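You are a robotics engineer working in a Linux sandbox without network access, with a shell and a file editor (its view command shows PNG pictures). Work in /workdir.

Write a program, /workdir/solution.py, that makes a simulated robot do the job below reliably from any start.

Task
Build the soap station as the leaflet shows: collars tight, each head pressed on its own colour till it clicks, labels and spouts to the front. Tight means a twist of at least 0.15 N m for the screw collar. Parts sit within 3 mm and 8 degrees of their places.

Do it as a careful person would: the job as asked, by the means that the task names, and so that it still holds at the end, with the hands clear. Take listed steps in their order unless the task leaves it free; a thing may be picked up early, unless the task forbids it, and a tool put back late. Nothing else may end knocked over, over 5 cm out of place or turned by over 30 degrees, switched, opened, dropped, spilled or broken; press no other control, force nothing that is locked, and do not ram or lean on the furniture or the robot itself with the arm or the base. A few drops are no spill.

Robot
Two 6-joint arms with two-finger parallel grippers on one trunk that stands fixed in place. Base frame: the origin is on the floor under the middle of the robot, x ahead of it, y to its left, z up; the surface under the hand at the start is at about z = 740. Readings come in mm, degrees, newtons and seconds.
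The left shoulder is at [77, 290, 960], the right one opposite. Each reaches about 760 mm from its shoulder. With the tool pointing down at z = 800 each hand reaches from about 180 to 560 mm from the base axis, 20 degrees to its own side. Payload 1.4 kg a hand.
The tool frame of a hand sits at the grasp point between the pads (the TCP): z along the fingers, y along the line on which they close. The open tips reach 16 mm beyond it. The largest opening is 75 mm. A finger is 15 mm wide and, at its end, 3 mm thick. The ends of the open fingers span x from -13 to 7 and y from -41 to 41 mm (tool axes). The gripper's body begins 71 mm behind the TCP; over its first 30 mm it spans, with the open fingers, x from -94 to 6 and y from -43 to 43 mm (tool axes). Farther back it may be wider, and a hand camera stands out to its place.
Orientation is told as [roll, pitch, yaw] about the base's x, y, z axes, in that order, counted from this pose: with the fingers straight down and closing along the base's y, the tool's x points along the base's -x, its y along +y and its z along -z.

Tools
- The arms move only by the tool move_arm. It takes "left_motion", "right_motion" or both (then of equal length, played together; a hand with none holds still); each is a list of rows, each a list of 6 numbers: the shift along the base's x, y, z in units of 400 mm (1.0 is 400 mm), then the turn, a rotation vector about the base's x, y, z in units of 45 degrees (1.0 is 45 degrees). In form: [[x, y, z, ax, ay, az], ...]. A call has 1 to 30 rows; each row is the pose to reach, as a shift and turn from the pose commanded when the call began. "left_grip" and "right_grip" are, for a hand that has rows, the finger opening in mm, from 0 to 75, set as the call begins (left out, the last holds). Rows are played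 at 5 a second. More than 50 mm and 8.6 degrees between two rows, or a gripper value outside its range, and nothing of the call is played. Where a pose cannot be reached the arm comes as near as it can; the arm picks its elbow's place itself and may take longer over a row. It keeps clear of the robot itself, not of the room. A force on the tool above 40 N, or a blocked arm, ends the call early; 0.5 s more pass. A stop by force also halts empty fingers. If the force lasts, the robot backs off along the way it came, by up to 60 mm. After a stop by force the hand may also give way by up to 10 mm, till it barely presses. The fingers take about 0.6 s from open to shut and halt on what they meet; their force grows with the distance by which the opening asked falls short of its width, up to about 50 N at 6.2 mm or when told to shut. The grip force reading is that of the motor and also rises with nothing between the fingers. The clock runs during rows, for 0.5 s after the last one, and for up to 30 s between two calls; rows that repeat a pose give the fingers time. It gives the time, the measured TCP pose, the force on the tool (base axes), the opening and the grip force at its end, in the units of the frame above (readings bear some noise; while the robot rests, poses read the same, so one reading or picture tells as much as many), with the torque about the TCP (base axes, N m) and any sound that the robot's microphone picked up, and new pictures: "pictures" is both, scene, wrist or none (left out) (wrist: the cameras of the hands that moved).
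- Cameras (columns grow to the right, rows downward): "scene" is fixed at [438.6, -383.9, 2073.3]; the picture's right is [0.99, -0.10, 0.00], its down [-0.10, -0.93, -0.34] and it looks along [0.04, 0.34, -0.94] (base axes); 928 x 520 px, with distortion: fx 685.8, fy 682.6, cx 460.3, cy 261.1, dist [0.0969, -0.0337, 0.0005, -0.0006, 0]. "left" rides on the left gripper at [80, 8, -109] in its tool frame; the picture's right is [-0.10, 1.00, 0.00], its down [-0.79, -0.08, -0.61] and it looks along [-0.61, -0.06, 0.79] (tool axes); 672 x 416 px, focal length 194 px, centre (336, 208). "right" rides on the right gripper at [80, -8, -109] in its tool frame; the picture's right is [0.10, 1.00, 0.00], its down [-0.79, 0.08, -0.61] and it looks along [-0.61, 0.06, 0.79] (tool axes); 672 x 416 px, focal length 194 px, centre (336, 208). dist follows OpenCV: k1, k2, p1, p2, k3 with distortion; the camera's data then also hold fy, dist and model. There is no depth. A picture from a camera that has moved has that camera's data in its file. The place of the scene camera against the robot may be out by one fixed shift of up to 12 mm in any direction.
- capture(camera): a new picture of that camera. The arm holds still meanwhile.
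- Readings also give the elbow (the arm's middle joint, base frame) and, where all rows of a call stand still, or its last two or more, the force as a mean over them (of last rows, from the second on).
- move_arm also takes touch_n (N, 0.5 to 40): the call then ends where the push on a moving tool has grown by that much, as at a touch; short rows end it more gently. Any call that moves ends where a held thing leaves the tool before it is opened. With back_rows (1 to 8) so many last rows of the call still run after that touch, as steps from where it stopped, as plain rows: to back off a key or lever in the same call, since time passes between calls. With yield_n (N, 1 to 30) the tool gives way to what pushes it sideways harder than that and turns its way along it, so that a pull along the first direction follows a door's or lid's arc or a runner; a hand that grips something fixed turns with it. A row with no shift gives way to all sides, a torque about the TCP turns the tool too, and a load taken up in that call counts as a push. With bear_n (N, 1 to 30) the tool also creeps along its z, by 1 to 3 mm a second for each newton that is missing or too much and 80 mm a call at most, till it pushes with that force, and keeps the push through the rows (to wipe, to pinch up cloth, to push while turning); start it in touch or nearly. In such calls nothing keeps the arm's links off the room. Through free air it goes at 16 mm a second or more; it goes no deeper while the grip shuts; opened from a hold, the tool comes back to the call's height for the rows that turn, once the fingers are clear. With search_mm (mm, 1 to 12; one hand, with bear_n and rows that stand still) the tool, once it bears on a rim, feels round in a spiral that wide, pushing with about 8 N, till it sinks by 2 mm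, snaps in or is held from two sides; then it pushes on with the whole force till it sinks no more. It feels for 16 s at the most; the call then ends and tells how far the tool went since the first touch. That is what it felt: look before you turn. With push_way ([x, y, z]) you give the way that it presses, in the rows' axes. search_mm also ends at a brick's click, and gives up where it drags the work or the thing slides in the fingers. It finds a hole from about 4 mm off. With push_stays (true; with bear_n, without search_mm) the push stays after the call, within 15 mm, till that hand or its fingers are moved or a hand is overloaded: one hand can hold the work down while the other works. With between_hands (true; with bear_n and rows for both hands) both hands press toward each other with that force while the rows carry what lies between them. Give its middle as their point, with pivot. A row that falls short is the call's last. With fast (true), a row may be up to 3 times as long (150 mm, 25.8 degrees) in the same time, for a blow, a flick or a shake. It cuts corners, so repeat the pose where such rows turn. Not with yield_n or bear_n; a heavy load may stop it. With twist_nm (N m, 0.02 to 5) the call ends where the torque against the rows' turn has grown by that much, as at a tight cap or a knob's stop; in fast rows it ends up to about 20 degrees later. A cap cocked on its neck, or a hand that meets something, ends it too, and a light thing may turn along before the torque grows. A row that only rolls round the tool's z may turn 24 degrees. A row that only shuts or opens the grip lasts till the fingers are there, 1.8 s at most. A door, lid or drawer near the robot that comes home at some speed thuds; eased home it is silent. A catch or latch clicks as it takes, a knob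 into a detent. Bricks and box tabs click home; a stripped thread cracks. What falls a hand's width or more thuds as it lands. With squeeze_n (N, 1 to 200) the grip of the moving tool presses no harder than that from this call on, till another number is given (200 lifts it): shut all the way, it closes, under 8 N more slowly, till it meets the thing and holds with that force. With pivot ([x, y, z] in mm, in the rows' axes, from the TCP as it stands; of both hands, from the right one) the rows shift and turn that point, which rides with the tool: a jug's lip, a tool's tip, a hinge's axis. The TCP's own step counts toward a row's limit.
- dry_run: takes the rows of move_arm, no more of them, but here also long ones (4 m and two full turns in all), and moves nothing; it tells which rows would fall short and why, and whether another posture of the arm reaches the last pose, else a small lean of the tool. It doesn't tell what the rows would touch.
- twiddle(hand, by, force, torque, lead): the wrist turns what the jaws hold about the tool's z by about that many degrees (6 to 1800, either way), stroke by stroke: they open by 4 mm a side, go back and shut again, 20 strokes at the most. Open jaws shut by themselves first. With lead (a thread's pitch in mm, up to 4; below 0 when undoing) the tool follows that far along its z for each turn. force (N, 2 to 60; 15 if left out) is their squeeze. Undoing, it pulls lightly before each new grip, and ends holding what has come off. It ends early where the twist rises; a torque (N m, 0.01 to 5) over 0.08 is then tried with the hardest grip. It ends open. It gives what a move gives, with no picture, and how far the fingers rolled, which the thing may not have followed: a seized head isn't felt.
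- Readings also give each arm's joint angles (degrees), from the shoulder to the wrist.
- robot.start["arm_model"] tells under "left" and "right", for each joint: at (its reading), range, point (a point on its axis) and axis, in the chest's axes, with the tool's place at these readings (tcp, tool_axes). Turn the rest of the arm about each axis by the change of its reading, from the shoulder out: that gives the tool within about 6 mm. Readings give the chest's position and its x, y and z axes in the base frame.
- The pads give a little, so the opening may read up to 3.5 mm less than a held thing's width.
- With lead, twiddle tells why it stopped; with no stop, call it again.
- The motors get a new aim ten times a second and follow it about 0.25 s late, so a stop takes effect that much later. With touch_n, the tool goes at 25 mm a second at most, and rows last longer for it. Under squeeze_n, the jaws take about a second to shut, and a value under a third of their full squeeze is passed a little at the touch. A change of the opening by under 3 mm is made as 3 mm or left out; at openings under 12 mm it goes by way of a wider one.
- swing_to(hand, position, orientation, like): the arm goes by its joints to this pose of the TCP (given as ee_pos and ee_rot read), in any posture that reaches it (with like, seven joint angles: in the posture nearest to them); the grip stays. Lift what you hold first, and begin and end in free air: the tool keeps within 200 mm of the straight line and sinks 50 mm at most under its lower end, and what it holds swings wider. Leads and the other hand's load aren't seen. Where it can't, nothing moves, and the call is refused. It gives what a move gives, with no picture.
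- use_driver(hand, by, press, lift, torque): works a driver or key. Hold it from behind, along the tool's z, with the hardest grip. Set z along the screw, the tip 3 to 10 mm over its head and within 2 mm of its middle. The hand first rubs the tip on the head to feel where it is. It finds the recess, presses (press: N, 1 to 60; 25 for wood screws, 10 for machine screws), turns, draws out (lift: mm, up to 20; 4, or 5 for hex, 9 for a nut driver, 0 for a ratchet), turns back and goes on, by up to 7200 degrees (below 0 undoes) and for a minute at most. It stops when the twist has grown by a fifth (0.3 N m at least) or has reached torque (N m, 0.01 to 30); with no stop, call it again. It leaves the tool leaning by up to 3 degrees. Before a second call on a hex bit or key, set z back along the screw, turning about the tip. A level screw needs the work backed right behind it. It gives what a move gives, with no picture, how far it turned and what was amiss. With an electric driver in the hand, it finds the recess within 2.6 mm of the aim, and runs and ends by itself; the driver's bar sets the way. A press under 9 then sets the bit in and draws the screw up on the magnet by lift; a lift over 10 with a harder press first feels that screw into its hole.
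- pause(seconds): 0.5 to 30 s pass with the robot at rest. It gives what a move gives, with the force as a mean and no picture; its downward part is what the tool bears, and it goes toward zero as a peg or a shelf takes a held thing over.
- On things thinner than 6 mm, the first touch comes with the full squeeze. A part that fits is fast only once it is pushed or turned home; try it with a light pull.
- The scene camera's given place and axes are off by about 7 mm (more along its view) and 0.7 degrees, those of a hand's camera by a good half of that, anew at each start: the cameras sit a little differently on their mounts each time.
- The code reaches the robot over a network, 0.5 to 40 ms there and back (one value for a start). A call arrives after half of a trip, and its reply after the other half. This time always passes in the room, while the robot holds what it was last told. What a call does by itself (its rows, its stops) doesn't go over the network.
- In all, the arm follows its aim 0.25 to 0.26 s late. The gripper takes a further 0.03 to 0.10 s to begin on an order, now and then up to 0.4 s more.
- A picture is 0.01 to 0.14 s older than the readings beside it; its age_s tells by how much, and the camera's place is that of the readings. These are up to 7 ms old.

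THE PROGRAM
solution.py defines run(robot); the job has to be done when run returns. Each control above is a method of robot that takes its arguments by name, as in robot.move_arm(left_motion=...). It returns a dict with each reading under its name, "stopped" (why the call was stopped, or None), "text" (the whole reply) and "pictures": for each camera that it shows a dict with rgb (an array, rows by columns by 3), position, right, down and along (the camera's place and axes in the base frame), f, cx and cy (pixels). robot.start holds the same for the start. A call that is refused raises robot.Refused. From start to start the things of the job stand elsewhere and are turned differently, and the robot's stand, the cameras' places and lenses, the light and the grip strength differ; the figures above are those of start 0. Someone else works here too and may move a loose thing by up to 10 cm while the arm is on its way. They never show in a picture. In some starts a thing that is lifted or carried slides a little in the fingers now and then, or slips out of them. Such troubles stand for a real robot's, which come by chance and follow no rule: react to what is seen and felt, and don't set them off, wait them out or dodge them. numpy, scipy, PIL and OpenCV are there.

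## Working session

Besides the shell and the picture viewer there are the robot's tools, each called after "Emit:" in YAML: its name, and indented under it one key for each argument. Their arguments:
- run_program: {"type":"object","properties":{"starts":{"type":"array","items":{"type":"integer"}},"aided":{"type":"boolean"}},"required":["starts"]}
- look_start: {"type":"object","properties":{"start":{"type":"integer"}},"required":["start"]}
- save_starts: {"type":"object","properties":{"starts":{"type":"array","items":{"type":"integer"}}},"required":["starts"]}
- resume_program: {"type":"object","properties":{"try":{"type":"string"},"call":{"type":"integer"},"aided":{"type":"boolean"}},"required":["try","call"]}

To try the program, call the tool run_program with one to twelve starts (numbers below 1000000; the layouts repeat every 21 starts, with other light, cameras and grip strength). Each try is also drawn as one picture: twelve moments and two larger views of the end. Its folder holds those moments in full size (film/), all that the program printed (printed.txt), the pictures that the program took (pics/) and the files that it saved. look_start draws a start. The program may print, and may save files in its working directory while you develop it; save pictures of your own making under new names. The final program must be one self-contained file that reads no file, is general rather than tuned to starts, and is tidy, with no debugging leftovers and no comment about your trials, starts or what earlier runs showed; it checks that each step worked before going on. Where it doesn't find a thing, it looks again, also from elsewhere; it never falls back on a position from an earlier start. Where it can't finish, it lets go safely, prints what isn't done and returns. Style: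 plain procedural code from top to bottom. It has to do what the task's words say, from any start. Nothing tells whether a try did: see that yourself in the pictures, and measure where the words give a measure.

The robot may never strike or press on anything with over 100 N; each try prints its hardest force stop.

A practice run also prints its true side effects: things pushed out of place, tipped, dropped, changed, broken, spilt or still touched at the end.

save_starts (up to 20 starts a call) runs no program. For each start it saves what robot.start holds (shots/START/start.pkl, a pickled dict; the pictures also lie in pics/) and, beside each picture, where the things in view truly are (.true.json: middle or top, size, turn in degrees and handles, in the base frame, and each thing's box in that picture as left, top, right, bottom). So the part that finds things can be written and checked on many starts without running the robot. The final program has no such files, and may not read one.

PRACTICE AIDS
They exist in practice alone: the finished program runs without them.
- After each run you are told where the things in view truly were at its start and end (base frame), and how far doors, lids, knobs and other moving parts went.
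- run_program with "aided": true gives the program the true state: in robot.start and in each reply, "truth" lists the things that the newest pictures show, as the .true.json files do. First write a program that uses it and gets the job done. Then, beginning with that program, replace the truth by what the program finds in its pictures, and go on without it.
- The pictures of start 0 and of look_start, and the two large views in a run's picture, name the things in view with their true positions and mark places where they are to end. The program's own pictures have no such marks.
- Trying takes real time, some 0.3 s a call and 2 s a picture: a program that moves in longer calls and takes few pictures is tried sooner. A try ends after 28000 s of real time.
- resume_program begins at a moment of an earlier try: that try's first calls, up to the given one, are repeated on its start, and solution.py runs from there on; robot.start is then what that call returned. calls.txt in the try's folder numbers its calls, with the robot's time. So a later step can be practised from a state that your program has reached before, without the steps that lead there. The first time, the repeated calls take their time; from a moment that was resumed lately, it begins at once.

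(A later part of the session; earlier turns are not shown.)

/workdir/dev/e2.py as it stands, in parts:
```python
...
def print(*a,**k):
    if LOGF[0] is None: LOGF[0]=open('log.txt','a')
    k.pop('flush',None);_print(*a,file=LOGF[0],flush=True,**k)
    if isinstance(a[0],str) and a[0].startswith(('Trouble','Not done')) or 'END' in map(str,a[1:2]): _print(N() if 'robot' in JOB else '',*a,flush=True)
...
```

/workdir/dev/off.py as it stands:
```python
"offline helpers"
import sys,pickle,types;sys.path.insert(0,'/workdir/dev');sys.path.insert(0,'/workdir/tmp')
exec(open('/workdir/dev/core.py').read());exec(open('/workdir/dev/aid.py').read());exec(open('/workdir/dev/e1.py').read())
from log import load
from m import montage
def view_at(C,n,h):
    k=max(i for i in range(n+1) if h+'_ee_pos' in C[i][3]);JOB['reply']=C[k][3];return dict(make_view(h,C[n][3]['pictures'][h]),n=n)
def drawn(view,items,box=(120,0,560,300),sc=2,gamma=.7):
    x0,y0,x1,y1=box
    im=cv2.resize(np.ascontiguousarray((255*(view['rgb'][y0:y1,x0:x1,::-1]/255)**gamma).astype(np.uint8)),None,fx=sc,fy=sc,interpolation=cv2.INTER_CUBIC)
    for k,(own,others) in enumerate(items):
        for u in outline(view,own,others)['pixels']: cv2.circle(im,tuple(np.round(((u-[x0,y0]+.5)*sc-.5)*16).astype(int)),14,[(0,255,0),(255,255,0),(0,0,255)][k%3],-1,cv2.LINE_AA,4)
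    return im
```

View /workdir/runs/055_start253/film.png

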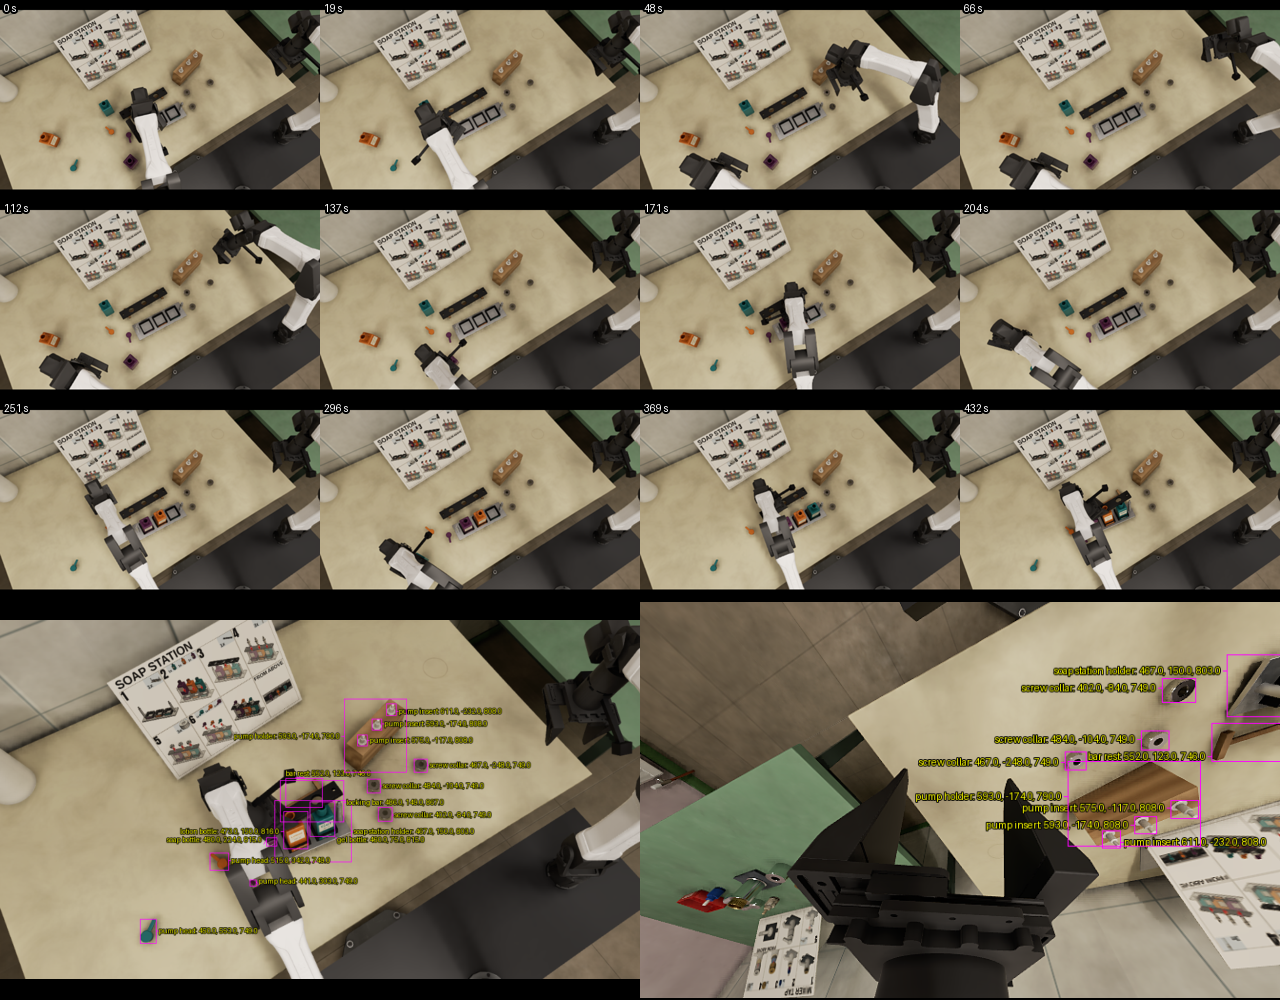

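```bash
cd /workdir && ls runs/055_start253/pics/*.png | tail -14; python dev/m.py tmp/a.png 3 0.8 $(ls runs/055_start253/pics/*.png | tail -9); cat dev/e2.py | head -120
```

```text
runs/055_start253/pics/241_left.png
runs/055_start253/pics/245_left.png
runs/055_start253/pics/247_left.png
runs/055_start253/pics/251_left.png
runs/055_start253/pics/253_left.png
runs/055_start253/pics/255_left.png
runs/055_start253/pics/259_left.png
runs/055_start253/pics/267_left.png
runs/055_start253/pics/271_left.png
runs/055_start253/pics/274_left.png
runs/055_start253/pics/278_left.png
runs/055_start253/pics/283_left.png
runs/055_start253/pics/302_left.png
runs/055_start253/pics/306_left.png
# development wrappers: logging, snapshots, resuming
import pickle,json,glob
RESUME=json.load(open('/workdir/tmp/resume.json')) if os.path.exists('/workdir/tmp/resume.json') else {}
_print=print;LOGF=[None]
def print(*a,**k):
    if LOGF[0] is None: LOGF[0]=open('log.txt','a')
    k.pop('flush',None);_print(*a,file=LOGF[0],flush=True,**k)
    if isinstance(a[0],str) and a[0].startswith(('Trouble','Not done')) or 'END' in map(str,a[1:2]): _print(N() if 'robot' in JOB else '',*a,flush=True)
def N(): return JOB['robot'].n+JOB.get('n0',0)
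def truth_of(kind_name,near=None):
    ts=[t for t in JOB.get('truth',[]) if kind_name in t['name']]
    return min(ts,key=lambda t:np.linalg.norm(np.subtract(t['centre'],near))) if ts else None
TN=dict(bottle='bottle',bar='locking bar',insert='pump insert',collar='collar',head='pump head')
_look=look
def look(hand):
    moves=[]
    for _ in range(5):
        before, JOB['reply'] = read_pose(hand), JOB['robot'].pause(seconds=0.5);moves.append(round(apart(before,read_pose(hand)),1))
        if moves[-1]<1.2: break
    if len(moves)>1: print(f'    {N()} SWING',moves)
    pic=JOB['robot'].capture(camera=hand);v=make_view(hand,pic['pictures'][hand]);v['n']=N()
    if 'truth' in pic:
        JOB['truth']=pic['truth'];h=truth_of('station holder',(0,0,0))
        if h: JOB['H']=shift(*h['centre'][:2],740)@turn('z',h['yaw'])
        th=JOB.get('part')
        if th and 'H' in JOB and not JOB.get('quiet'):
            t=truth_of(TN[th['kind']],tool(hand)[:3,3])
            if t: print(f"    {N()} TRUE {t['name']} on holder",moved(inverse(JOB['H']),t['centre'])[:2],'foot',t['foot_top_z'][0]-740,'yaw',round(wrapped(t['yaw']-heading(JOB['H']))),'tilt',t['tilt'],flush=True)
    return v
_send=send
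def send(hand,commands,may_stop=False,**o):
    try: return _send(hand,commands,may_stop,**o)
    finally:
        r=JOB['reply']
        if JOB.get('loud') or r['stopped'] or r.get('heard') or 'out of reach' in r['text']:
            T=true_pose(hand,backward(hand,inverse(shoulder(hand))@ARMS[hand]['command'])[0],ARMS[hand]['errors']);p=tool(hand)
            print(f"      {N()} z {p[2,3]-740:.1f} lag",-shortfall(hand,T)[3:]+ARMS[hand]['trim'][3:],'yaw',round(as_polar(hand,p)[3]),'F',r[hand+'_contact_force'],'Mz',r[hand+'_torque'][2],'op',r[hand+'_opening'],r['stopped'] or '',r.get('heard') or '','OOR' if 'out of reach' in r['text'] else '',flush=True)
def traced(name,loud=None,quiet=None,show=lambda *a:''):
    f=globals()[name]
    def g(*a,**k):
        old=JOB.get('loud'),JOB.get('quiet'),VERBOSE[0];t0=time.process_time()
        if loud is not None: JOB['loud']=loud
        if quiet is not None: JOB['quiet']=quiet;VERBOSE[0]=not quiet
        print(f'{N()} {name}',show(*a),flush=True)
        try: return f(*a,**k)
        finally: JOB['loud'],JOB['quiet'],VERBOSE[0]=old
    globals()[name]=g
def _show_take(hand,thing,grip):
    JOB['part']=thing;return f"{hand} {thing['name']} w{grip['width']} {as_polar(hand,thing['pose']@grip['pose'])} in thing {as_polar('left',shoulder('left')@shift(300)@grip['pose'])[3:]}"
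traced('take',show=_show_take);traced('survey',quiet=True);traced('look_round',quiet=True);traced('search',quiet=True,show=lambda t,v:t['name']);traced('take_stock',quiet=True)
traced('lower',loud=True);traced('wiggle',loud=True);traced('push_down',loud=True);traced('press',show=lambda t,s:t['name']);traced('tighten',loud=True);traced('line_up',loud=False,show=lambda h,s:as_polar(h,THINGS['holder']['pose']@s@ARMS[h]['grasp']));traced('check');traced('set_down');traced('let_go',loud=False)
traced('make_sure_of_front',quiet=True,show=lambda t,v:t['name']);traced('check_label',quiet=True)
_see_station=see_station
def see_station(view,*a):
    st,d=_see_station(view,*a)
    if view['held']:
        P=inverse(st)@camera(view)@inverse(view['grasp']@ARMS[view['hand']]['mount']);msg=''
        th=THINGS[view['held']];t=truth_of(TN[th['kind']],tool(view['hand'])[:3,3]) if 'H' in JOB else None
        if t:
            c=corners_of(th['shape']);e=moved(P,(c.min(0)+c.max(0))/2)-moved(inverse(JOB['H']),t['centre'])
            a=yaw_of(inverse(st)@tool(view['hand']));msg=f"ERR {th['kind']} {moved(turn('z',-a),e)} lean {as_polar(view['hand'],tool(view['hand']))[4]:.0f}"
        print('    EST',view['held'],P[:3,3],round(heading(P),1),msg)
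    return st,d
_see_held=see_held
def see_held(view,*a):
    s=_see_held(view,*a)
    print('    HELD z',round((tool(view['hand'])@inverse(view['grasp']))[2,3]-740,1),'sunk',round(s,1));return s
_recover=recover
def recover(*a):
    if JOB.get('saved')==N(): return _recover(*a)
    JOB['saved']=N();pickle.dump((ARMS,THINGS,{},JOB['places']),open(f'state_{N():04d}.pkl','wb'));print(N(),'state',round(JOB['reply']['time_s']),'s cpu',round(time.process_time()),flush=True)
    _recover(*a)
_run=run
def run(robot):
    robot=Log(robot)
    if RESUME and robot.start['time_s']>1:
        A,T,R,P=pickle.load(open(f"/workdir/{RESUME['try']}/state_{RESUME['call']:04d}.pkl",'rb'));ARMS.update(A);THINGS.update(T)
        for a in A.values(): a.setdefault('shut',False)
        for t in T.values():
            for k,v in dict(tried=[],seen=True,fast=True,clicked=False,turned=0,votes=np.array([9.,0,0,0])).items(): t.setdefault(k,v)
        JOB.update(robot=robot,reply=robot.start,places=P,n0=RESUME['call']);fresh()
        robot.start['pictures']=dict(pickle.load(open('/workdir/shots/3/start.pkl','rb'))['pictures'],**robot.start.get('pictures',{}))
        global survey,begin
        survey=lambda:None;begin=lambda r:None
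    if 'EXPERIMENT' in globals(): return EXPERIMENT(robot)
    _run(robot);print(N(),'END',round(JOB['reply']['time_s']),'s; fitted',len(group(THINGS['holder']))-1)
```

View /workdir/tmp/a.png

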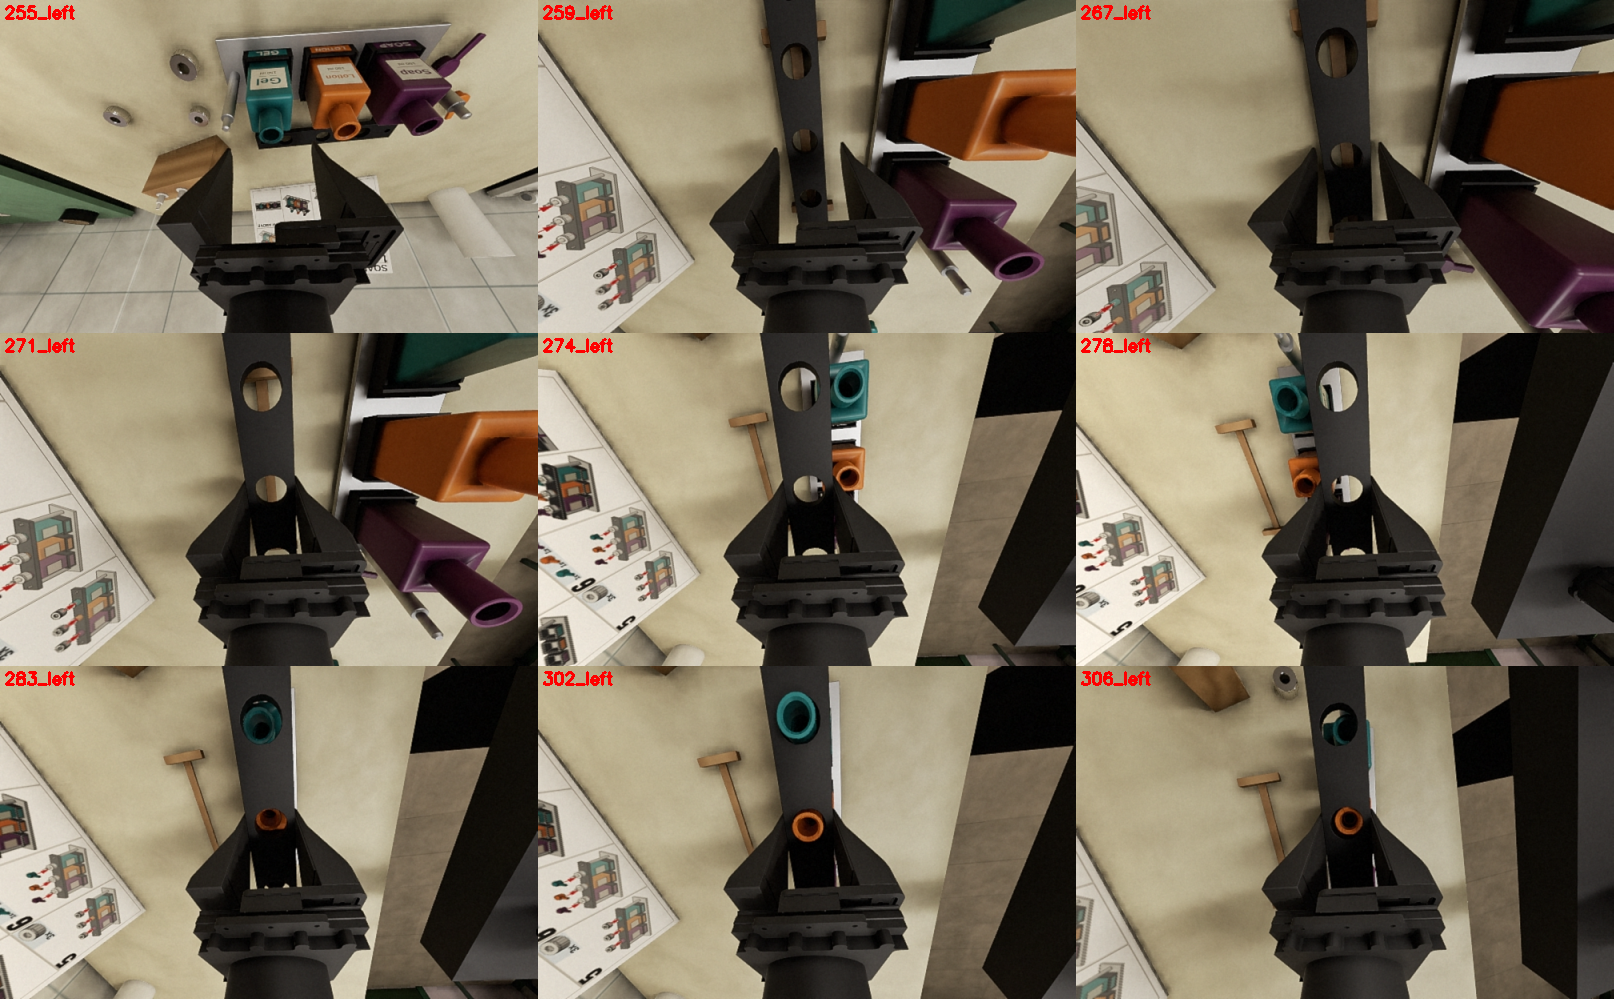

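```bash
cd /workdir && cp solution.py tmp/sol_v9.py && cat > solution.py <<'E'
import numpy as np
def show(r,tag):
    print(tag,r['left_ee_pos'],r['left_ee_rot'],'F',r['left_contact_force'],'M',r['left_torque'],'op',r['left_opening'],r['stopped'])
    for t in r.get('truth',[]):
        if any(k in t['name'] for k in ('station holder','locking bar','bottle')):
            print('   ',t['name'][:12],t['centre'],t['foot_top_z'],'yaw',t['yaw'],'tilt',t['tilt'])
def run(robot):
    r=robot.pause(seconds=0.5);c=robot.capture(camera='left');r['truth']=c['truth'];show(r,'start')
    print(r['left_joint angles'])
    for k in range(5):
        r=robot.move_arm(left_motion=[[0,0,s*10/400,0,0,0] for s in (.15,.5,.85,1)])
        r['truth']=robot.capture(camera='left')['truth'];show(r,k)
E
```

```text
(no output)
```

Emit:
resume_program:
  try: "055_start253"
  call: 265
  aided: true

```text
start 253: the program ran to its end; ended at 424 s after 12 calls; force stops 0; side effects: station bar is still touched; picture: runs/056_start253/film.png
truly, at the start (base frame, mm): soap station holder middle [428.0, 101.0, 799.0], turned -93.0 degrees; locking bar middle [552.0, 123.0, 757.0], turned -89.0 degrees; soap bottle middle [317.0, 323.0, 799.0], turned 109.0 degrees; pump insert middle [575.0, -117.0, 808.0], turned -73.0 degrees; lotion bottle middle [609.0, 595.0, 799.0], turned -46.0 degrees; pump insert middle [593.0, -174.0, 808.0], turned -73.0 degrees; gel bottle middle [613.0, 300.0, 799.0], turned 91.0 degrees; pump insert middle [611.0, -232.0, 808.0], turned -73.0 degrees; screw collar middle [484.0, -104.0, 749.0], turned 117.0 degrees; pump head middle [431.0, 276.0, 749.0], turned -106.0 degrees; screw collar middle [402.0, -84.0, 749.0], turned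 -102.0 degrees; pump head middle [515.0, 342.0, 749.0], turned 110.0 degrees; screw collar middle [467.0, -248.0, 749.0], turned -60.0 degrees; pump head middle [450.0, 553.0, 749.0], turned 40.0 degrees; bar rest middle [552.0, 123.0, 746.0], turned -89.0 degrees
truly, at the end (base frame, mm): soap station holder middle [428.0, 101.0, 799.0], turned -93.0 degrees; locking bar middle [427.0, 102.0, 898.0], turned -93.0 degrees; soap bottle middle [432.0, 177.0, 811.0], turned -93.0 degrees; pump insert middle [575.0, -117.0, 808.0], turned -73.0 degrees; lotion bottle middle [428.0, 101.0, 811.0], turned -93.0 degrees; pump insert middle [593.0, -174.0, 808.0], turned -73.0 degrees; gel bottle middle [424.0, 27.0, 811.0], turned -92.0 degrees; pump insert middle [611.0, -232.0, 808.0], turned -73.0 degrees; screw collar middle [484.0, -104.0, 749.0], turned 117.0 degrees; pump head middle [431.0, 276.0, 749.0], turned -106.0 degrees; screw collar middle [402.0, -84.0, 749.0], turned -102.0 degrees; pump head middle [515.0, 342.0, 749.0], turned 110.0 degrees; screw collar middle [467.0, -248.0, 749.0], turned -60.0 degrees; pump head middle [450.0, 553.0, 749.0], turned 40.0 degrees; bar rest middle [552.0, 123.0, 746.0], turned -89.0 degrees; pump holder middle [593.0, -174.0, 790.0], turned -73.0 degrees
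 yaw -93.0 tilt 2
    soap bottle [432.0, 177.0, 811.0] [752.0, 870.0] yaw -93.0 tilt 0
    lotion bottl [428.0, 100.0, 811.0] [752.0, 870.0] yaw -93.0 tilt 0
    gel bottle [424.0, 27.0, 811.0] [752.0, 870.0] yaw -92.0 tilt 0
[16.7, 33.2, 0.0, 94.6, 50.9, 75.2, 100.7]
0 [427.2, 103.0, 860.8] [1.4, 14.4, 84.1] F [0.9, 0.7, -2.7] M [-0.04, -0.03, 0.03] op 41.6 None
    soap station [428.0, 101.0, 799.0] [740.0, 859.0] yaw -93.0 tilt 0
    locking bar [427.0, 102.0, 858.0] [851.0, 866.0] yaw -93.0 tilt 2
    soap bottle [432.0, 177.0, 811.0] [752.0, 870.0] yaw -93.0 tilt 0
    lotion bottl [428.0, 101.0, 811.0] [752.0, 870.0] yaw -93.0 tilt 0
    gel bottle [424.0, 27.0, 811.0] [752.0, 870.0] yaw -92.0 tilt 0
1 [427.2, 102.8, 870.4] [1.6, 14.3, 84.2] F [0.5, 0.1, -3.4] M [-0.02, 0.0, 0.06] op 41.6 None
    soap station [428.0, 101.0, 799.0] [740.0, 859.0] yaw -93.0 tilt 0
    locking bar [427.0, 102.0, 868.0] [861.0, 876.0] yaw -93.0 tilt 2
    soap bottle [432.0, 177.0, 811.0] [752.0, 870.0] yaw -93.0 tilt 0
    lotion bottl [428.0, 101.0, 811.0] [752.0, 870.0] yaw -93.0 tilt 0
    gel bottle [424.0, 27.0, 811.0] [752.0, 870.0] yaw -92.0 tilt 0
2 [427.1, 103.2, 880.1] [1.7, 14.3, 84.2] F [0.7, -0.2, -2.8] M [-0.04, 0.0, 0.04] op 41.6 None
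    soap station [428.0, 101.0, 799.0] [740.0, 859.0] yaw -93.0 tilt 0
    locking bar [427.0, 102.0, 878.0] [871.0, 886.0] yaw -93.0 tilt 2
    soap bottle [432.0, 177.0, 811.0] [752.0, 870.0] yaw -93.0 tilt 0
    lotion bottl [428.0, 101.0, 811.0] [752.0, 870.0] yaw -93.0 tilt 0
    gel bottle [424.0, 27.0, 811.0] [752.0, 870.0] yaw -92.0 tilt 0
3 [427.3, 102.6, 890.3] [1.6, 14.3, 84.2] F [0.6, 0.9, -2.4] M [-0.03, 0.01, 0.03] op 41.6 None
    soap station [428.0, 101.0, 799.0] [740.0, 859.0] yaw -93.0 tilt 0
    locking bar [427.0, 102.0, 888.0] [880.0, 895.0] yaw -93.0 tilt 2
    soap bottle [432.0, 177.0, 811.0] [752.0, 870.0] yaw -93.0 tilt 0
    lotion bottl [428.0, 101.0, 811.0] [752.0, 870.0] yaw -93.0 tilt 0
    gel bottle [424.0, 27.0, 811.0] [752.0, 870.0] yaw -92.0 tilt 0
4 [426.9, 103.3, 900.0] [1.6, 14.3, 84.2] F [0.7, -0.7, -2.8] M [-0.07, 0.0, 0.01] op 41.6 None
    soap station [428.0, 101.0, 799.0] [740.0, 859.0] yaw -93.0 tilt 0
    locking bar [427.0, 102.0, 898.0] [890.0, 905.0] yaw -93.0 tilt 2
    soap bottle [432.0, 177.0, 811.0] [752.0, 870.0] yaw -93.0 tilt 0
    lotion bottl [428.0, 101.0, 811.0] [752.0, 870.0] yaw -93.0 tilt 0
    gel bottle [424.0, 27.0, 811.0] [752.0, 870.0] yaw -92.0 tilt 0
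```

```bash
cd /workdir && head -8 runs/056_start253/printed.txt; cat dev/log.py; cat dev/aid.py | head -60; cat tmp/d6.py | head -40
```

```text
start [426.9, 102.2, 854.9] [1.4, 14.8, 84.0] F [3.5, 0.7, 4.2] M [0.03, 0.13, -0.05] op 41.6 None
    soap station [428.0, 101.0, 799.0] [740.0, 859.0] yaw -93.0 tilt 0
    locking bar [428.0, 101.0, 854.0] [845.0, 862.0] yaw -93.0 tilt 2
    soap bottle [432.0, 177.0, 811.0] [752.0, 870.0] yaw -93.0 tilt 0
    lotion bottl [428.0, 100.0, 811.0] [752.0, 870.0] yaw -93.0 tilt 0
    gel bottle [424.0, 27.0, 811.0] [752.0, 870.0] yaw -92.0 tilt 0
[16.7, 33.2, 0.0, 94.6, 50.9, 75.2, 100.7]
0 [427.2, 103.0, 860.8] [1.4, 14.4, 84.1] F [0.9, 0.7, -2.7] M [-0.04, -0.03, 0.03] op 41.6 None
import os,pickle,time,numpy as np,cv2
class Log:
    "dev wrapper: records each call and reply in calls.pkl"
    def __init__(s,robot):
        s.r=robot;s.start=robot.start;s.Refused=robot.Refused;os.makedirs('im',exist_ok=True);s.f=open('calls.pkl','wb');s.n=0
        s.dump('start',{},robot.start)
    def dump(s,name,kw,rep):
        rep=dict(rep)
        for c,p in rep.get('pictures',{}).items(): cv2.imwrite(f'im/{s.n:03d}_{c}.png',p['rgb'][:,:,::-1],[cv2.IMWRITE_PNG_COMPRESSION,1])
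        rep['pictures']={c:{k:v for k,v in p.items() if k!='rgb'} for c,p in rep.get('pictures',{}).items()}
        pickle.dump((s.n,name,kw,rep),s.f);s.f.flush()
    def __getattr__(s,name):
        def f(**kw):
            rep=getattr(s.r,name)(**kw);s.n+=1;s.dump(name,kw,rep);return rep
        return f
def load(run,rgb=True):
    out=[]
    with open(run+'/calls.pkl','rb') as f:
        while True:
            try: c=pickle.load(f)
            except EOFError: break
            if rgb:
                for cam,p in c[3]['pictures'].items():
                    im=cv2.imread(f'{run}/im/{c[0]:03d}_{cam}.png')
                    if im is not None: p['rgb']=im[:,:,::-1].copy()
            out.append(c)
    return out
import sys,os,time;sys.path.insert(0,'/workdir/dev')
from log import Log
np.set_printoptions(precision=1,suppress=True,linewidth=170)
COL={'soap':'purple','lotion':'orange','gel':'teal'}
def from_truth(ts):
    k=dict(insert=0,collar=0,head=0)
    for t in ts:
        n=t['name'];T=shift(*t['centre'][:2],t['foot_top_z'][0])@turn('z',t['yaw'])
        if n=='soap station holder': add_thing('holder','holder',T)
        elif n=='locking bar': add_thing('bar','bar',T)
        elif n=='pump holder': add_thing('block','block',T)
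        elif 'bottle' in n: c=COL[n.split()[0]];add_thing(c+' bottle','bottle',T,c)
        elif n=='pump insert': k['insert']+=1;add_thing(f"insert {k['insert']}",'insert',raised(T,95.5))
        elif n=='screw collar': k['collar']+=1;add_thing(f"collar {k['collar']}",'collar',T)
        elif n=='pump head': c=COLOURS[k['head']];k['head']+=1;add_thing(c+' head','head',T@shift(y=13.2),c)
def say(tag,hand,T=None):
    r=JOB['reply'];e=''
    if T is not None: row=as_row(T,tool(hand));e=f'err {row[:3]*400} {row[3:]*45}'
    print(JOB['robot'].n,tag,e,'F',r[hand+'_contact_force'],'M',r[hand+'_torque'],'op',r[hand+'_opening'],r[hand+'_grasp_force'],r['stopped'] or '',{k:v for k,v in r.items() if not k.startswith(('left_','right_','chest','pictures','text','stopped','truth','time_s'))} or '',flush=True)
def overlay(view,items,name,sc=2.5):
    im=np.clip(view['tones'][...,0]*190,0,255).astype(np.uint8)
    im=view['rgb'][:,:,::-1] if 'rgb' in view else np.dstack([im]*3)
    im=cv2.resize(np.ascontiguousarray(im[:300,120:560]),None,fx=sc,fy=sc,interpolation=cv2.INTER_CUBIC)
    for k,(own,others) in enumerate(items):
        for u in outline(view,own,others)['pixels']: cv2.circle(im,tuple(np.round(((u-[120,0]+.5)*sc-.5)*16).astype(int)),12,[(0,255,0),(255,255,0),(0,0,255)][k%3],-1,cv2.LINE_AA,4)
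    os.makedirs('ov',exist_ok=True);cv2.imwrite(f'ov/{name}.jpg',im)
_make_view=make_view
def make_view(hand,picture):
    return dict(_make_view(hand,picture),rgb=picture['rgb'],n=getattr(JOB.get('robot'),'n',0))
def saved_truth(s):
    import json;ts={}
    for c in('scene','left','right'):
        for t in json.load(open(f'/workdir/shots/{s}/pics/000_{c}.true.json'))['things']: ts[t['name'],tuple(t['centre'])]=t
    from_truth(ts.values())
_say=say
def say(tag,hand,T=None):
    JOB['reply']={k:v for k,v in JOB['reply'].items() if 'allow a turn' not in k};_say(tag,hand,T)
exec(open('/workdir/dev/off.py').read())
import glob
def state(run,n):
    f=[x for x in sorted(glob.glob(f'{run}/state_*.pkl')) if int(x[-8:-4])<=n][-1]
    A,T,R,P=pickle.load(open(f,'rb'));ARMS.update(A);THINGS.clear();THINGS.update(T);JOB['places']=P
if __name__=='__main__':
  run='runs/027_start81';C=load(run);ims=[];VERBOSE[0]=False
  for n in (79,149):
    state(run,n-1);v=view_at(C,n,'left');th=THINGS['bar']
    for sl,sw in ((9,(.3,1.5)),(21,(1,4))):
        r=fit_things(v,group(th),th['pose'],on_table(th['pose'],4,4),slide=sl,sway=sw);print(n,r['share'],r['length'],untwist(inverse(th['pose'])@r['pose']))
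        ims.append(drawn(v,[(pieces_of(th,r['in_camera']),surroundings(v,['bar'])),(pieces_of(th,inverse(camera(v))@th['pose']),surroundings(v,['bar']))],(0,0,672,300),1.15))
  montage(ims,2,'tmp/m.png')
```

```bash
cd /workdir && cat > solution.py <<'E'
import numpy as np
def show(r,tag):
    print(tag,r['left_ee_pos'],r['left_ee_rot'],'F',r['left_contact_force'],'M',r['left_torque'],'op',r['left_opening'],r['stopped'])
    for t in r.get('truth',[]):
        if any(k in t['name'] for k in ('station holder','locking bar','bottle')):
            print('   ',t['name'][:12],t['centre'],t['foot_top_z'],'yaw',t['yaw'],'tilt',t['tilt'])
def run(robot):
    print(robot.start['text'][:900])
    r=robot.pause(seconds=0.5);c=robot.capture(camera='left');r['truth']=c['truth'];show(r,'start')
E
```

```text
(no output)
```

Emit:
resume_program:
  try: "055_start253"
  call: 266
  aided: true

```text
start 253: the program ran to its end; ended at 420 s after 2 calls; force stops 0; side effects: station bar is still touched; station gel bottle does not stay where it was left; station soap bottle does not stay where it was left; station lotion bottle does not stay where it was left; picture: runs/057_start253/film.png
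truly, at the start (base frame, mm): soap station holder middle [428.0, 101.0, 799.0], turned -93.0 degrees; locking bar middle [552.0, 123.0, 757.0], turned -89.0 degrees; soap bottle middle [317.0, 323.0, 799.0], turned 109.0 degrees; pump insert middle [575.0, -117.0, 808.0], turned -73.0 degrees; lotion bottle middle [609.0, 595.0, 799.0], turned -46.0 degrees; pump insert middle [593.0, -174.0, 808.0], turned -73.0 degrees; gel bottle middle [613.0, 300.0, 799.0], turned 91.0 degrees; pump insert middle [611.0, -232.0, 808.0], turned -73.0 degrees; screw collar middle [484.0, -104.0, 749.0], turned 117.0 degrees; pump head middle [431.0, 276.0, 749.0], turned -106.0 degrees; screw collar middle [402.0, -84.0, 749.0], turned -102.0 degrees; pump head middle [515.0, 342.0, 749.0], turned 110.0 degrees; screw collar middle [467.0, -248.0, 749.0], turned -60.0 degrees; pump head middle [450.0, 553.0, 749.0], turned 40.0 degrees; bar rest middle [552.0, 123.0, 746.0], turned -89.0 degrees
truly, at the end (base frame, mm): soap station holder middle [423.0, 104.0, 801.0], turned -97.0 degrees; locking bar middle [425.0, 106.0, 868.0], turned -97.0 degrees; soap bottle middle [432.0, 179.0, 812.0], turned -97.0 degrees; pump insert middle [575.0, -117.0, 808.0], turned -73.0 degrees; lotion bottle middle [424.0, 104.0, 813.0], turned -97.0 degrees; pump insert middle [593.0, -174.0, 808.0], turned -73.0 degrees; gel bottle middle [415.0, 30.0, 813.0], turned -96.0 degrees; pump insert middle [611.0, -232.0, 808.0], turned -73.0 degrees; screw collar middle [484.0, -104.0, 749.0], turned 117.0 degrees; screw collar middle [402.0, -84.0, 749.0], turned -102.0 degrees; pump head middle [515.0, 342.0, 749.0], turned 110.0 degrees; screw collar middle [467.0, -248.0, 749.0],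 turned -60.0 degrees; pump head middle [450.0, 553.0, 749.0], turned 40.0 degrees; bar rest middle [552.0, 123.0, 746.0], turned -89.0 degrees; pump holder middle [593.0, -174.0, 790.0], turned -73.0 degrees
time_s: 419.0
left_ee_pos: [427.7, 107.4, 874.9]
left_ee_rot: [11.2, 30.4, 85.1]
left_contact_force: [-8.2, -3.4, -9.2]
left_torque: [0.35, -0.11, 0.02]
left_opening: 41.5
left_grasp_force: 49.6
left_joint angles: [10.3, 41.4, 0.0, 83.7, 64.7, 59.1, 89.7]
left_elbow: [251.0, 265.0, 1158.1]
right_ee_pos: [284.1, -428.1, 999.5]
right_ee_rot: [-0.5, 0.9, -28.8]
right_contact_force: [1.0, -0.5, 0.1]
right_torque: [-0.01, 0.02, -0.01]
right_opening: 75.0
right_grasp_force: 0.0
right_joint angles: [-29.3, 7.4, 0.0, 92.4, 81.0, 90.5, -0.6]
right_elbow: [107.2, -326.2, 1222.0]
left joints allow a turn about the tool's z of: [210.0, -20.0]
chest position: [0.1, -0.1, 959.8]
chest axes: [[1.0, 0.0, -0.0001], [0.0, 1.0, 0.0001], [0.0001, -0.0001, 1.0]]
start [427.6, 107.6, 874.8] [11.2, 30.4, 85.2] F [-7.4, -3.4, -8.6] M [0.32, -0.06, 0.04] op 41.5 None
    soap station [423.0, 104.0, 801.0] [740.0, 862.0] yaw -97.0 tilt 2
    locking bar [425.0, 106.0, 868.0] [841.0, 895.0] yaw -97.0 tilt 10
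    soap bottle [432.0, 179.0, 812.0] [753.0, 872.0] yaw -97.0 tilt 2
    lotion bottl [424.0, 104.0, 813.0] [753.0, 872.0] yaw -97.0 tilt 2
    gel bottle [415.0, 30.0, 813.0] [753.0, 873.0] yaw -96.0 tilt 2
```

```bash
cd /workdir && cp tmp/sol_v9.py solution.py; cat dev/e1.py; cat dev/off.py; grep -n "bar" runs/054_start9/log.txt | head -40
```

```text
def pieces_of(thing,T): return [(T,p) for p in thing['shape']]
def fresh():
    for n,t in list(THINGS.items()):
        u=add_thing(n,t['kind'],t['pose'],t['colour']);t.update(shape=u['shape'],skin=u['skin']);THINGS[n]=t
def save_state(name):
    import pickle;pickle.dump((ARMS,THINGS,JOB['robot'].n),open('/workdir/tmp/'+name+'.pkl','wb'))
def load_state(robot,name):
    import pickle;A,T,n=pickle.load(open('/workdir/tmp/'+name+'.pkl','rb'));ARMS.update(A);THINGS.update(T);JOB.update(robot=robot,reply=robot.start);fresh()
_fit_things=fit_things
VERBOSE=[True]
def fit_things(view,members,guess,doubt,**o):
    r=_fit_things(view,members,guess,doubt,**o)
    if VERBOSE[0]:
        names=[t['name'] for t,_ in members]
        print('   ',view.get('n'),'fit',names[0],len(names),round(r['share'],2),round(r['length']),untwist(inverse(guess)@r['pose']),flush=True)
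        view.setdefault('items',[]).append(([(r['in_camera']@P,p) for t,P in members for p in t['shape']],surroundings(view,names)))
        overlay(view,view['items'],f"{view['n']:03d}")
    return r
"offline helpers"
import sys,pickle,types;sys.path.insert(0,'/workdir/dev');sys.path.insert(0,'/workdir/tmp')
exec(open('/workdir/dev/core.py').read());exec(open('/workdir/dev/aid.py').read());exec(open('/workdir/dev/e1.py').read())
from log import load
from m import montage
def view_at(C,n,h):
    k=max(i for i in range(n+1) if h+'_ee_pos' in C[i][3]);JOB['reply']=C[k][3];return dict(make_view(h,C[n][3]['pictures'][h]),n=n)
def drawn(view,items,box=(120,0,560,300),sc=2,gamma=.7):
    x0,y0,x1,y1=box
    im=cv2.resize(np.ascontiguousarray((255*(view['rgb'][y0:y1,x0:x1,::-1]/255)**gamma).astype(np.uint8)),None,fx=sc,fy=sc,interpolation=cv2.INTER_CUBIC)
    for k,(own,others) in enumerate(items):
        for u in outline(view,own,others)['pixels']: cv2.circle(im,tuple(np.round(((u-[x0,y0]+.5)*sc-.5)*16).astype(int)),14,[(0,255,0),(255,255,0),(0,0,255)][k%3],-1,cv2.LINE_AA,4)
    return im
```

```bash
cd /workdir && cat runs/055_start253/pics/302_left.json; ls runs/*/calls.pkl | wc -l; ls runs/*/calls.pkl | sed 's/runs.//;s/.calls.pkl//' | tr '\n' ' '
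```

```text
{"position": [415.6, 53.0, 980.4], "right": [-0.9791, 0.2031, -0.0016], "down": [0.1866, 0.9026, 0.3878], "along": [0.0802, 0.3794, -0.9218], "f": 194.2, "cx": 336.0, "cy": 208.0, "age_s": 0.044}92
005_start1 006_start1 007_start1 008_start4 009_start4 010_start4 011_start4 012_start4 013_start4 014_start4 015_start4 016_start4 017_start4 018_start4 019_start4 020_start4 021_start4 022_start42 022_start44 022_start45 022_start47 022_start49 022_start51 022_start56 022_start58 022_start59 022_start60 022_start61 023_start16 023_start22 023_start4 023_start9 024_start16 025_start16 026_start9 027_start63 027_start68 027_start70 027_start73 027_start77 027_start81 028_start1 029_start63 030_start102 030_start84 030_start91 030_start94 031_start107 031_start108 031_start112 031_start119 032_start106 032_start111 032_start113 032_start116 032_start117 032_start118 033_start135 033_start137 033_start138 033_start141 033_start142 033_start143 033_start145 033_start146 036_start143 037_start147 037_start153 037_start154 037_start161 037_start164 037_start166 039_start210 043_start210 044_start210 045_start210 045_start231 045_start234 045_start241 046_start231 046_start234 046_start250 047_start234 048_start234 049_start250 050_start250 051_start234 052_start234 053_start234 054_start16 054_start4 054_start9 
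```

```bash
cd /workdir && python - <<'E'
import glob,re
for f in sorted(glob.glob('runs/0[345]*/log.txt')):
    L=open(f).read().splitlines();held=False;out=[];prev=None
    for i,l in enumerate(L):
        if re.match(r'\d+ take ',l): held=' bar w' in l; out.append('|') if held else None
        if re.match(r'\d+ (let_go|check)',l): held=False
        if held and re.match(r'\d+ (lower)',l) and out[-1]!='L': out.append('L')
        m=re.match(r'\s+(\d+) fit bar 1 ([\d.]+) (\d+) \[(.*)\]',l)
        if held and m:
            if prev==m[1]: out[-1]+='*' if not out[-1].endswith('*') else ''
            else:
                v=[float(x) for x in m[4].split()];out.append(f'{m[2]}({v[1]:.0f})')
            prev=m[1]
    if out: print(f[5:17],' '.join(out)[:230])
E
```

```text
030_start102 | 0.4(0) 0.54(0) 0.85(-0) 0.6(0) 0.66(0) 0.66(-0) L 0.61(-0)
030_start84/ | 0.55(0) 0.61(-0) 0.82(0) 0.69(-0) 0.73(0) 0.66(-0) L 0.57(0)
030_start91/ | 0.54(0) 0.6(0) 0.14(3) 0.46(0) 0.53(0) 0.38(-3) L 0.55(2) 0.82(0) 0.76(-0) 0.83(0) L 0.59(-1) 0.55(-0) 0.75(0) 0.76(-0) L 0.53(-1) 0.69(-0) 0.77(0) 0.81(-0) L 0.27(-1) 0.24(-1) 0.24(-1)
030_start94/ | 0.66(0) 0.5(0) 0.58(-0) 0.76(0) 0.74(0) 0.76(-0) 0.87(-0) L 0.58(-1) 0.64(-0) 0.91(-0) 0.72(-0) L 0.94(-1) 0.87(0) 0.91(-0) 0.92(0) L 0.64(-1) 0.84(-0) 0.92(0) 0.92(-0) L 0.85(-1) 0.89(0) 0.87(-0) 0.82(-0) L 0.69(-1) 0.84(-0) 0.
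031_start107 | 0.64(-0) 0.86(-0) 0.88(0) 0.51(-1) L | 0.62(0) 0.65(0) 0.7(0) 0.79(-0) 0.58(-0) L 0.55(-1)
031_start108 | 0.62(-0) 0.87(-0) 0.41(-1) 0.41(-0) L | 0.68(0) 0.68(-0) 0.75(-0) 0.76(-0) 0.82(-0) 0.62(0) L 0.61(0)
031_start112 | 0.64(0) 0.74(0) 0.14(3) 0.51(-2) L | 0.65(0) 0.71(0) 0.77(0) 0.75(-0) 0.82(0) 0.65(-0) L 0.6(-0)
031_start119 | 0.53(-0) 0.47(0) 0.83(0) 0.77(0) L | 0.67(0) 0.67(0) 0.8(0) 0.75(0) 0.8(-0) 0.68(0) L 0.65(-0)
032_start106 | 0.41(-0) 0.0(-0) | 0.42(-1) 0.03(-0) | 0.38(0) 0.31(0) 0.65(0) 0.65(0) 0.69(-2) 0.48(-1) L 0.31(-2) 0.71(3) 0.68(0) 0.51(-0) L 0.37(-2) 0.68(-0) 0.68(-0) 0.5(-0) L 0.46(0)
032_start111 | | 0.2(0) | 0.48(0) 0.37(-0) 0.8(-0) 0.48(0) L | 0.71(-1) 0.63(-0) 0.34(0) 0.33(2) L | 0.7(-0) 0.68(0) 0.73(0) 0.55(-0) 0.73(0) 0.57(-0) L 0.53(-1) 0.58(0) 0.64(-0) L | 0.66(-0) 0.67(0) 0.75(0) 0.54(-0) 0.78(-0) 0.66(-0) L 0.51(-
032_start113 | 0.59(0) 0.81(0) 0.77(-0) 0.91(0) L | 0.66(-0) 0.7(-0) 0.79(-0) 0.81(-0) 0.64(0) L 0.57(0)
032_start117 | 0.59(-1) 0.12(-0) | 0.3(-0) 0.17(0)
032_start118 | 0.55(0) 0.63(0) 0.93(0) 0.8(0) 0.81(-0) 0.8(-0) L 0.64(-0)
033_start135 | 0.48(-0) 0.53(-0) 0.88(-0) 0.76(0) 0.79(0) 0.71(-0) L 0.54(0)
033_start137 | 0.42(0) 0.35(0) 0.76(-0) 0.67(-0) 0.7(-0) 0.48(-0) L 0.4(-1) 0.72(0) 0.69(-0) 0.5(-0) L 0.4(-1) 0.68(0) 0.69(-0) 0.48(-0) L 0.49(0)
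033_start138 | 0.35(-0) 0.24(0)* 0.71(0) 0.64(-0) 0.56(0) L 0.43(-1)
033_start141 | 0.67(-0) 0.83(-0) 0.85(-0) 0.7(0) L | 0.66(0) 0.63(-0) 0.76(-0) 0.82(0) 0.62(-0) 0.73(0) L | 0.65(-0) 0.64(-0) 0.76(-0) 0.81(0) 0.64(-0) 0.71(0) L | 0.72(0) 0.65(-0) 0.8(0) 0.77(-0) 0.64(0) L 0.63(-0)
033_start142 | 0.42(0) 0.28(-0) 0.78(-0) 0.62(0) 0.75(-0) 0.56(-0) 0.81(0) L | 0.51(-0) 0.4(-0) 0.81(0) 0.61(0) 0.7(-0) 0.42(1) L 0.58(-1)
033_start143 | 0.4(0) 0.33(-0) 0.67(1) 0.71(-0) 0.65(-0) 0.58(-1) L 0.59(0) 0.73(1) 0.64(-0) 0.61(-2) L 0.63(1)
033_start145 | 0.52(0) 0.48(0) 0.5(0) 0.86(0) 0.73(-0) 0.82(0) 0.68(-0) L 0.57(-0)
033_start146 | 0.57(-0) 0.79(-0) 0.75(-0) 0.8(0) L | 0.61(0) 0.63(-0) 0.68(-0) 0.67(0) 0.76(0) 0.6(0) 0.66(-0) L | 0.59(0) 0.63(-0) 0.67(-0) 0.66(0) 0.76(-0) 0.59(-0) 0.63(0) L | 0.56(0) 0.59(-0) 0.6(-0) 0.69(-0) 0.4(0) L 0.49(-1)
037_start147 | 0.45(0) 0.52(0) 0.82(0) 0.64(-0) 0.74(0) 0.66(-0) L 0.47(0)
037_start153 | 0.61(0) 0.82(-0) 0.67(-0) 0.74(0) L | 0.62(0) 0.62(0) 0.71(0) 0.65(-0) 0.81(-0) 0.61(0) L 0.64(-0) 0.65(0) 0.8(-0) 0.63(0) L 0.59(-0)
037_start154 | 0.66(0) 0.87(0) 0.18(1)* 0.8(0) L | 0.69(-0) 0.68(0) 0.78(0) 0.74(-0) 0.83(0) 0.7(-0) L 0.59(-0)
037_start161 | 0.5(-0) 0.51(-0) 0.85(0) 0.77(-0) L | 0.66(-0) 0.64(0) 0.79(0) 0.67(-0) 0.76(0) 0.59(-0) L 0.62(1)
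037_start164 | 0.4(0) 0.23(-0)* 0.73(-0) 0.73(0) 0.68(-0) 0.56(-0) L 0.45(1)
037_start166 | 0.5(-0) 0.53(0) 0.86(0) 0.75(-0) 0.77(0) 0.62(-0) L 0.76(-0)
039_start210 | 0.6(0) 0.6(0) 0.87(0) 0.7(-0) 0.75(0) 0.73(-0) L 0.59(2) 0.74(-1) 0.76(0) 0.68(0) L 0.7(0) 0.75(-1) 0.73(0) 0.72(-0) L 0.83(-3) 0.75(0) 0.77(-0) 0.77(0) L 0.71(0) 0.74(-0) 0.78(-0) 0.71(0) L 0.36(-0)* | 0.15(0)* | 0.65(-0) 0.67(
043_start210 | 0.6(0) 0.6(0) 0.87(0) 0.72(-0) 0.74(0) 0.7(-0) L 0.6(0) 0.67(0) 0.74(-0) 0.69(0) L 0.64(-0) 0.71(0) 0.74(-0) 0.68(0) L 0.62(-0) 0.7(0) 0.73(-0) 0.7(0) L 0.67(-2) 0.69(-0) 0.76(-0) 0.72(-0) L 0.74(-2) 0.63(0) 0.79(-1) 0.78(0) L 0
044_start210 | 0.59(0) 0.6(0) 0.87(0) 0.73(-0) 0.75(0) 0.7(-0) L 0.6(-0) 0.72(0) 0.73(0) 0.7(-0) L 0.62(-0) 0.7(0) 0.73(0) 0.71(-0) L 0.63(0) 0.74(0) 0.72(0) 0.7(-0) L 0.61(-0) 0.68(0) 0.74(-0) 0.62(0) L 0.61(-2) 0.71(0) 0.76(0) 0.7(-0) L 0.62
045_start210 | 0.54(-0) 0.57(0) 0.87(0) 0.72(-0) 0.78(0) 0.6(0) L 0.64(-1)
045_start231 | 0.49(0) 0.57(0) 0.88(0) 0.74(-0) 0.76(-0) 0.76(0) L 0.71(-0)
045_start234 | 0.6(-0) 0.74(-0) 0.86(-0) 0.79(0) L | 0.68(0) 0.66(-0) 0.74(-0) 0.72(0) 0.7(-0) 0.55(0) L 0.72(0)
045_start241 | 0.6(0) 0.73(0) 0.64(0) 0.81(-0) L | 0.6(-0) 0.61(-0) 0.7(0) 0.64(-0) 0.78(-0) 0.6(-0) L 0.82(-0)
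046_start231 | 0.5(0) 0.56(0) 0.84(0) 0.64(-0) 0.7(0) 0.66(-0) L 0.72(-0)
046_start234 | 0.62(-0) 0.68(-0) 0.72(-0) 0.83(0) L | 0.62(-0) 0.68(0) 0.71(-0) 0.73(0) 0.75(-0) 0.6(0) L 0.67(1)
046_start250 | 0.4(0) 0.42(0) 0.78(0) 0.64(-0) 0.77(-0) 0.57(0) L 0.65(-2) 0.64(-0) 0.75(0) 0.58(-0) L 0.67(-4) 0.65(-0) 0.75(0) 0.62(-0) L 0.52(-0)
051_start234 | 0.63(-0) 0.73(-0) 0.77(-0) 0.86(0) L | 0.64(-0) 0.67(-0) 0.71(-0) 0.74(0) 0.76(-0) 0.61(0) L 0.58(1)
054_start16/ | 0.49(0) 0.34(-0) 0.83(-0) | 0.42(-0) 0.33(-0) 0.76(0) 0.67(-0) 0.73(0) 0.57(-0) L 0.67(-1)
054_start4/l | 0.47(0) 0.49(0) 0.86(0) | 0.45(-0) 0.46(0) 0.81(0) 0.75(-0) 0.85(0) 0.71(-0) L 0.62(-1)
```

Emit:
save_starts:
  starts: [253]

```text
shots/253: start.pkl, pics/000_scene.true.json, pics/000_right.true.json, pics/000_left.true.json
```

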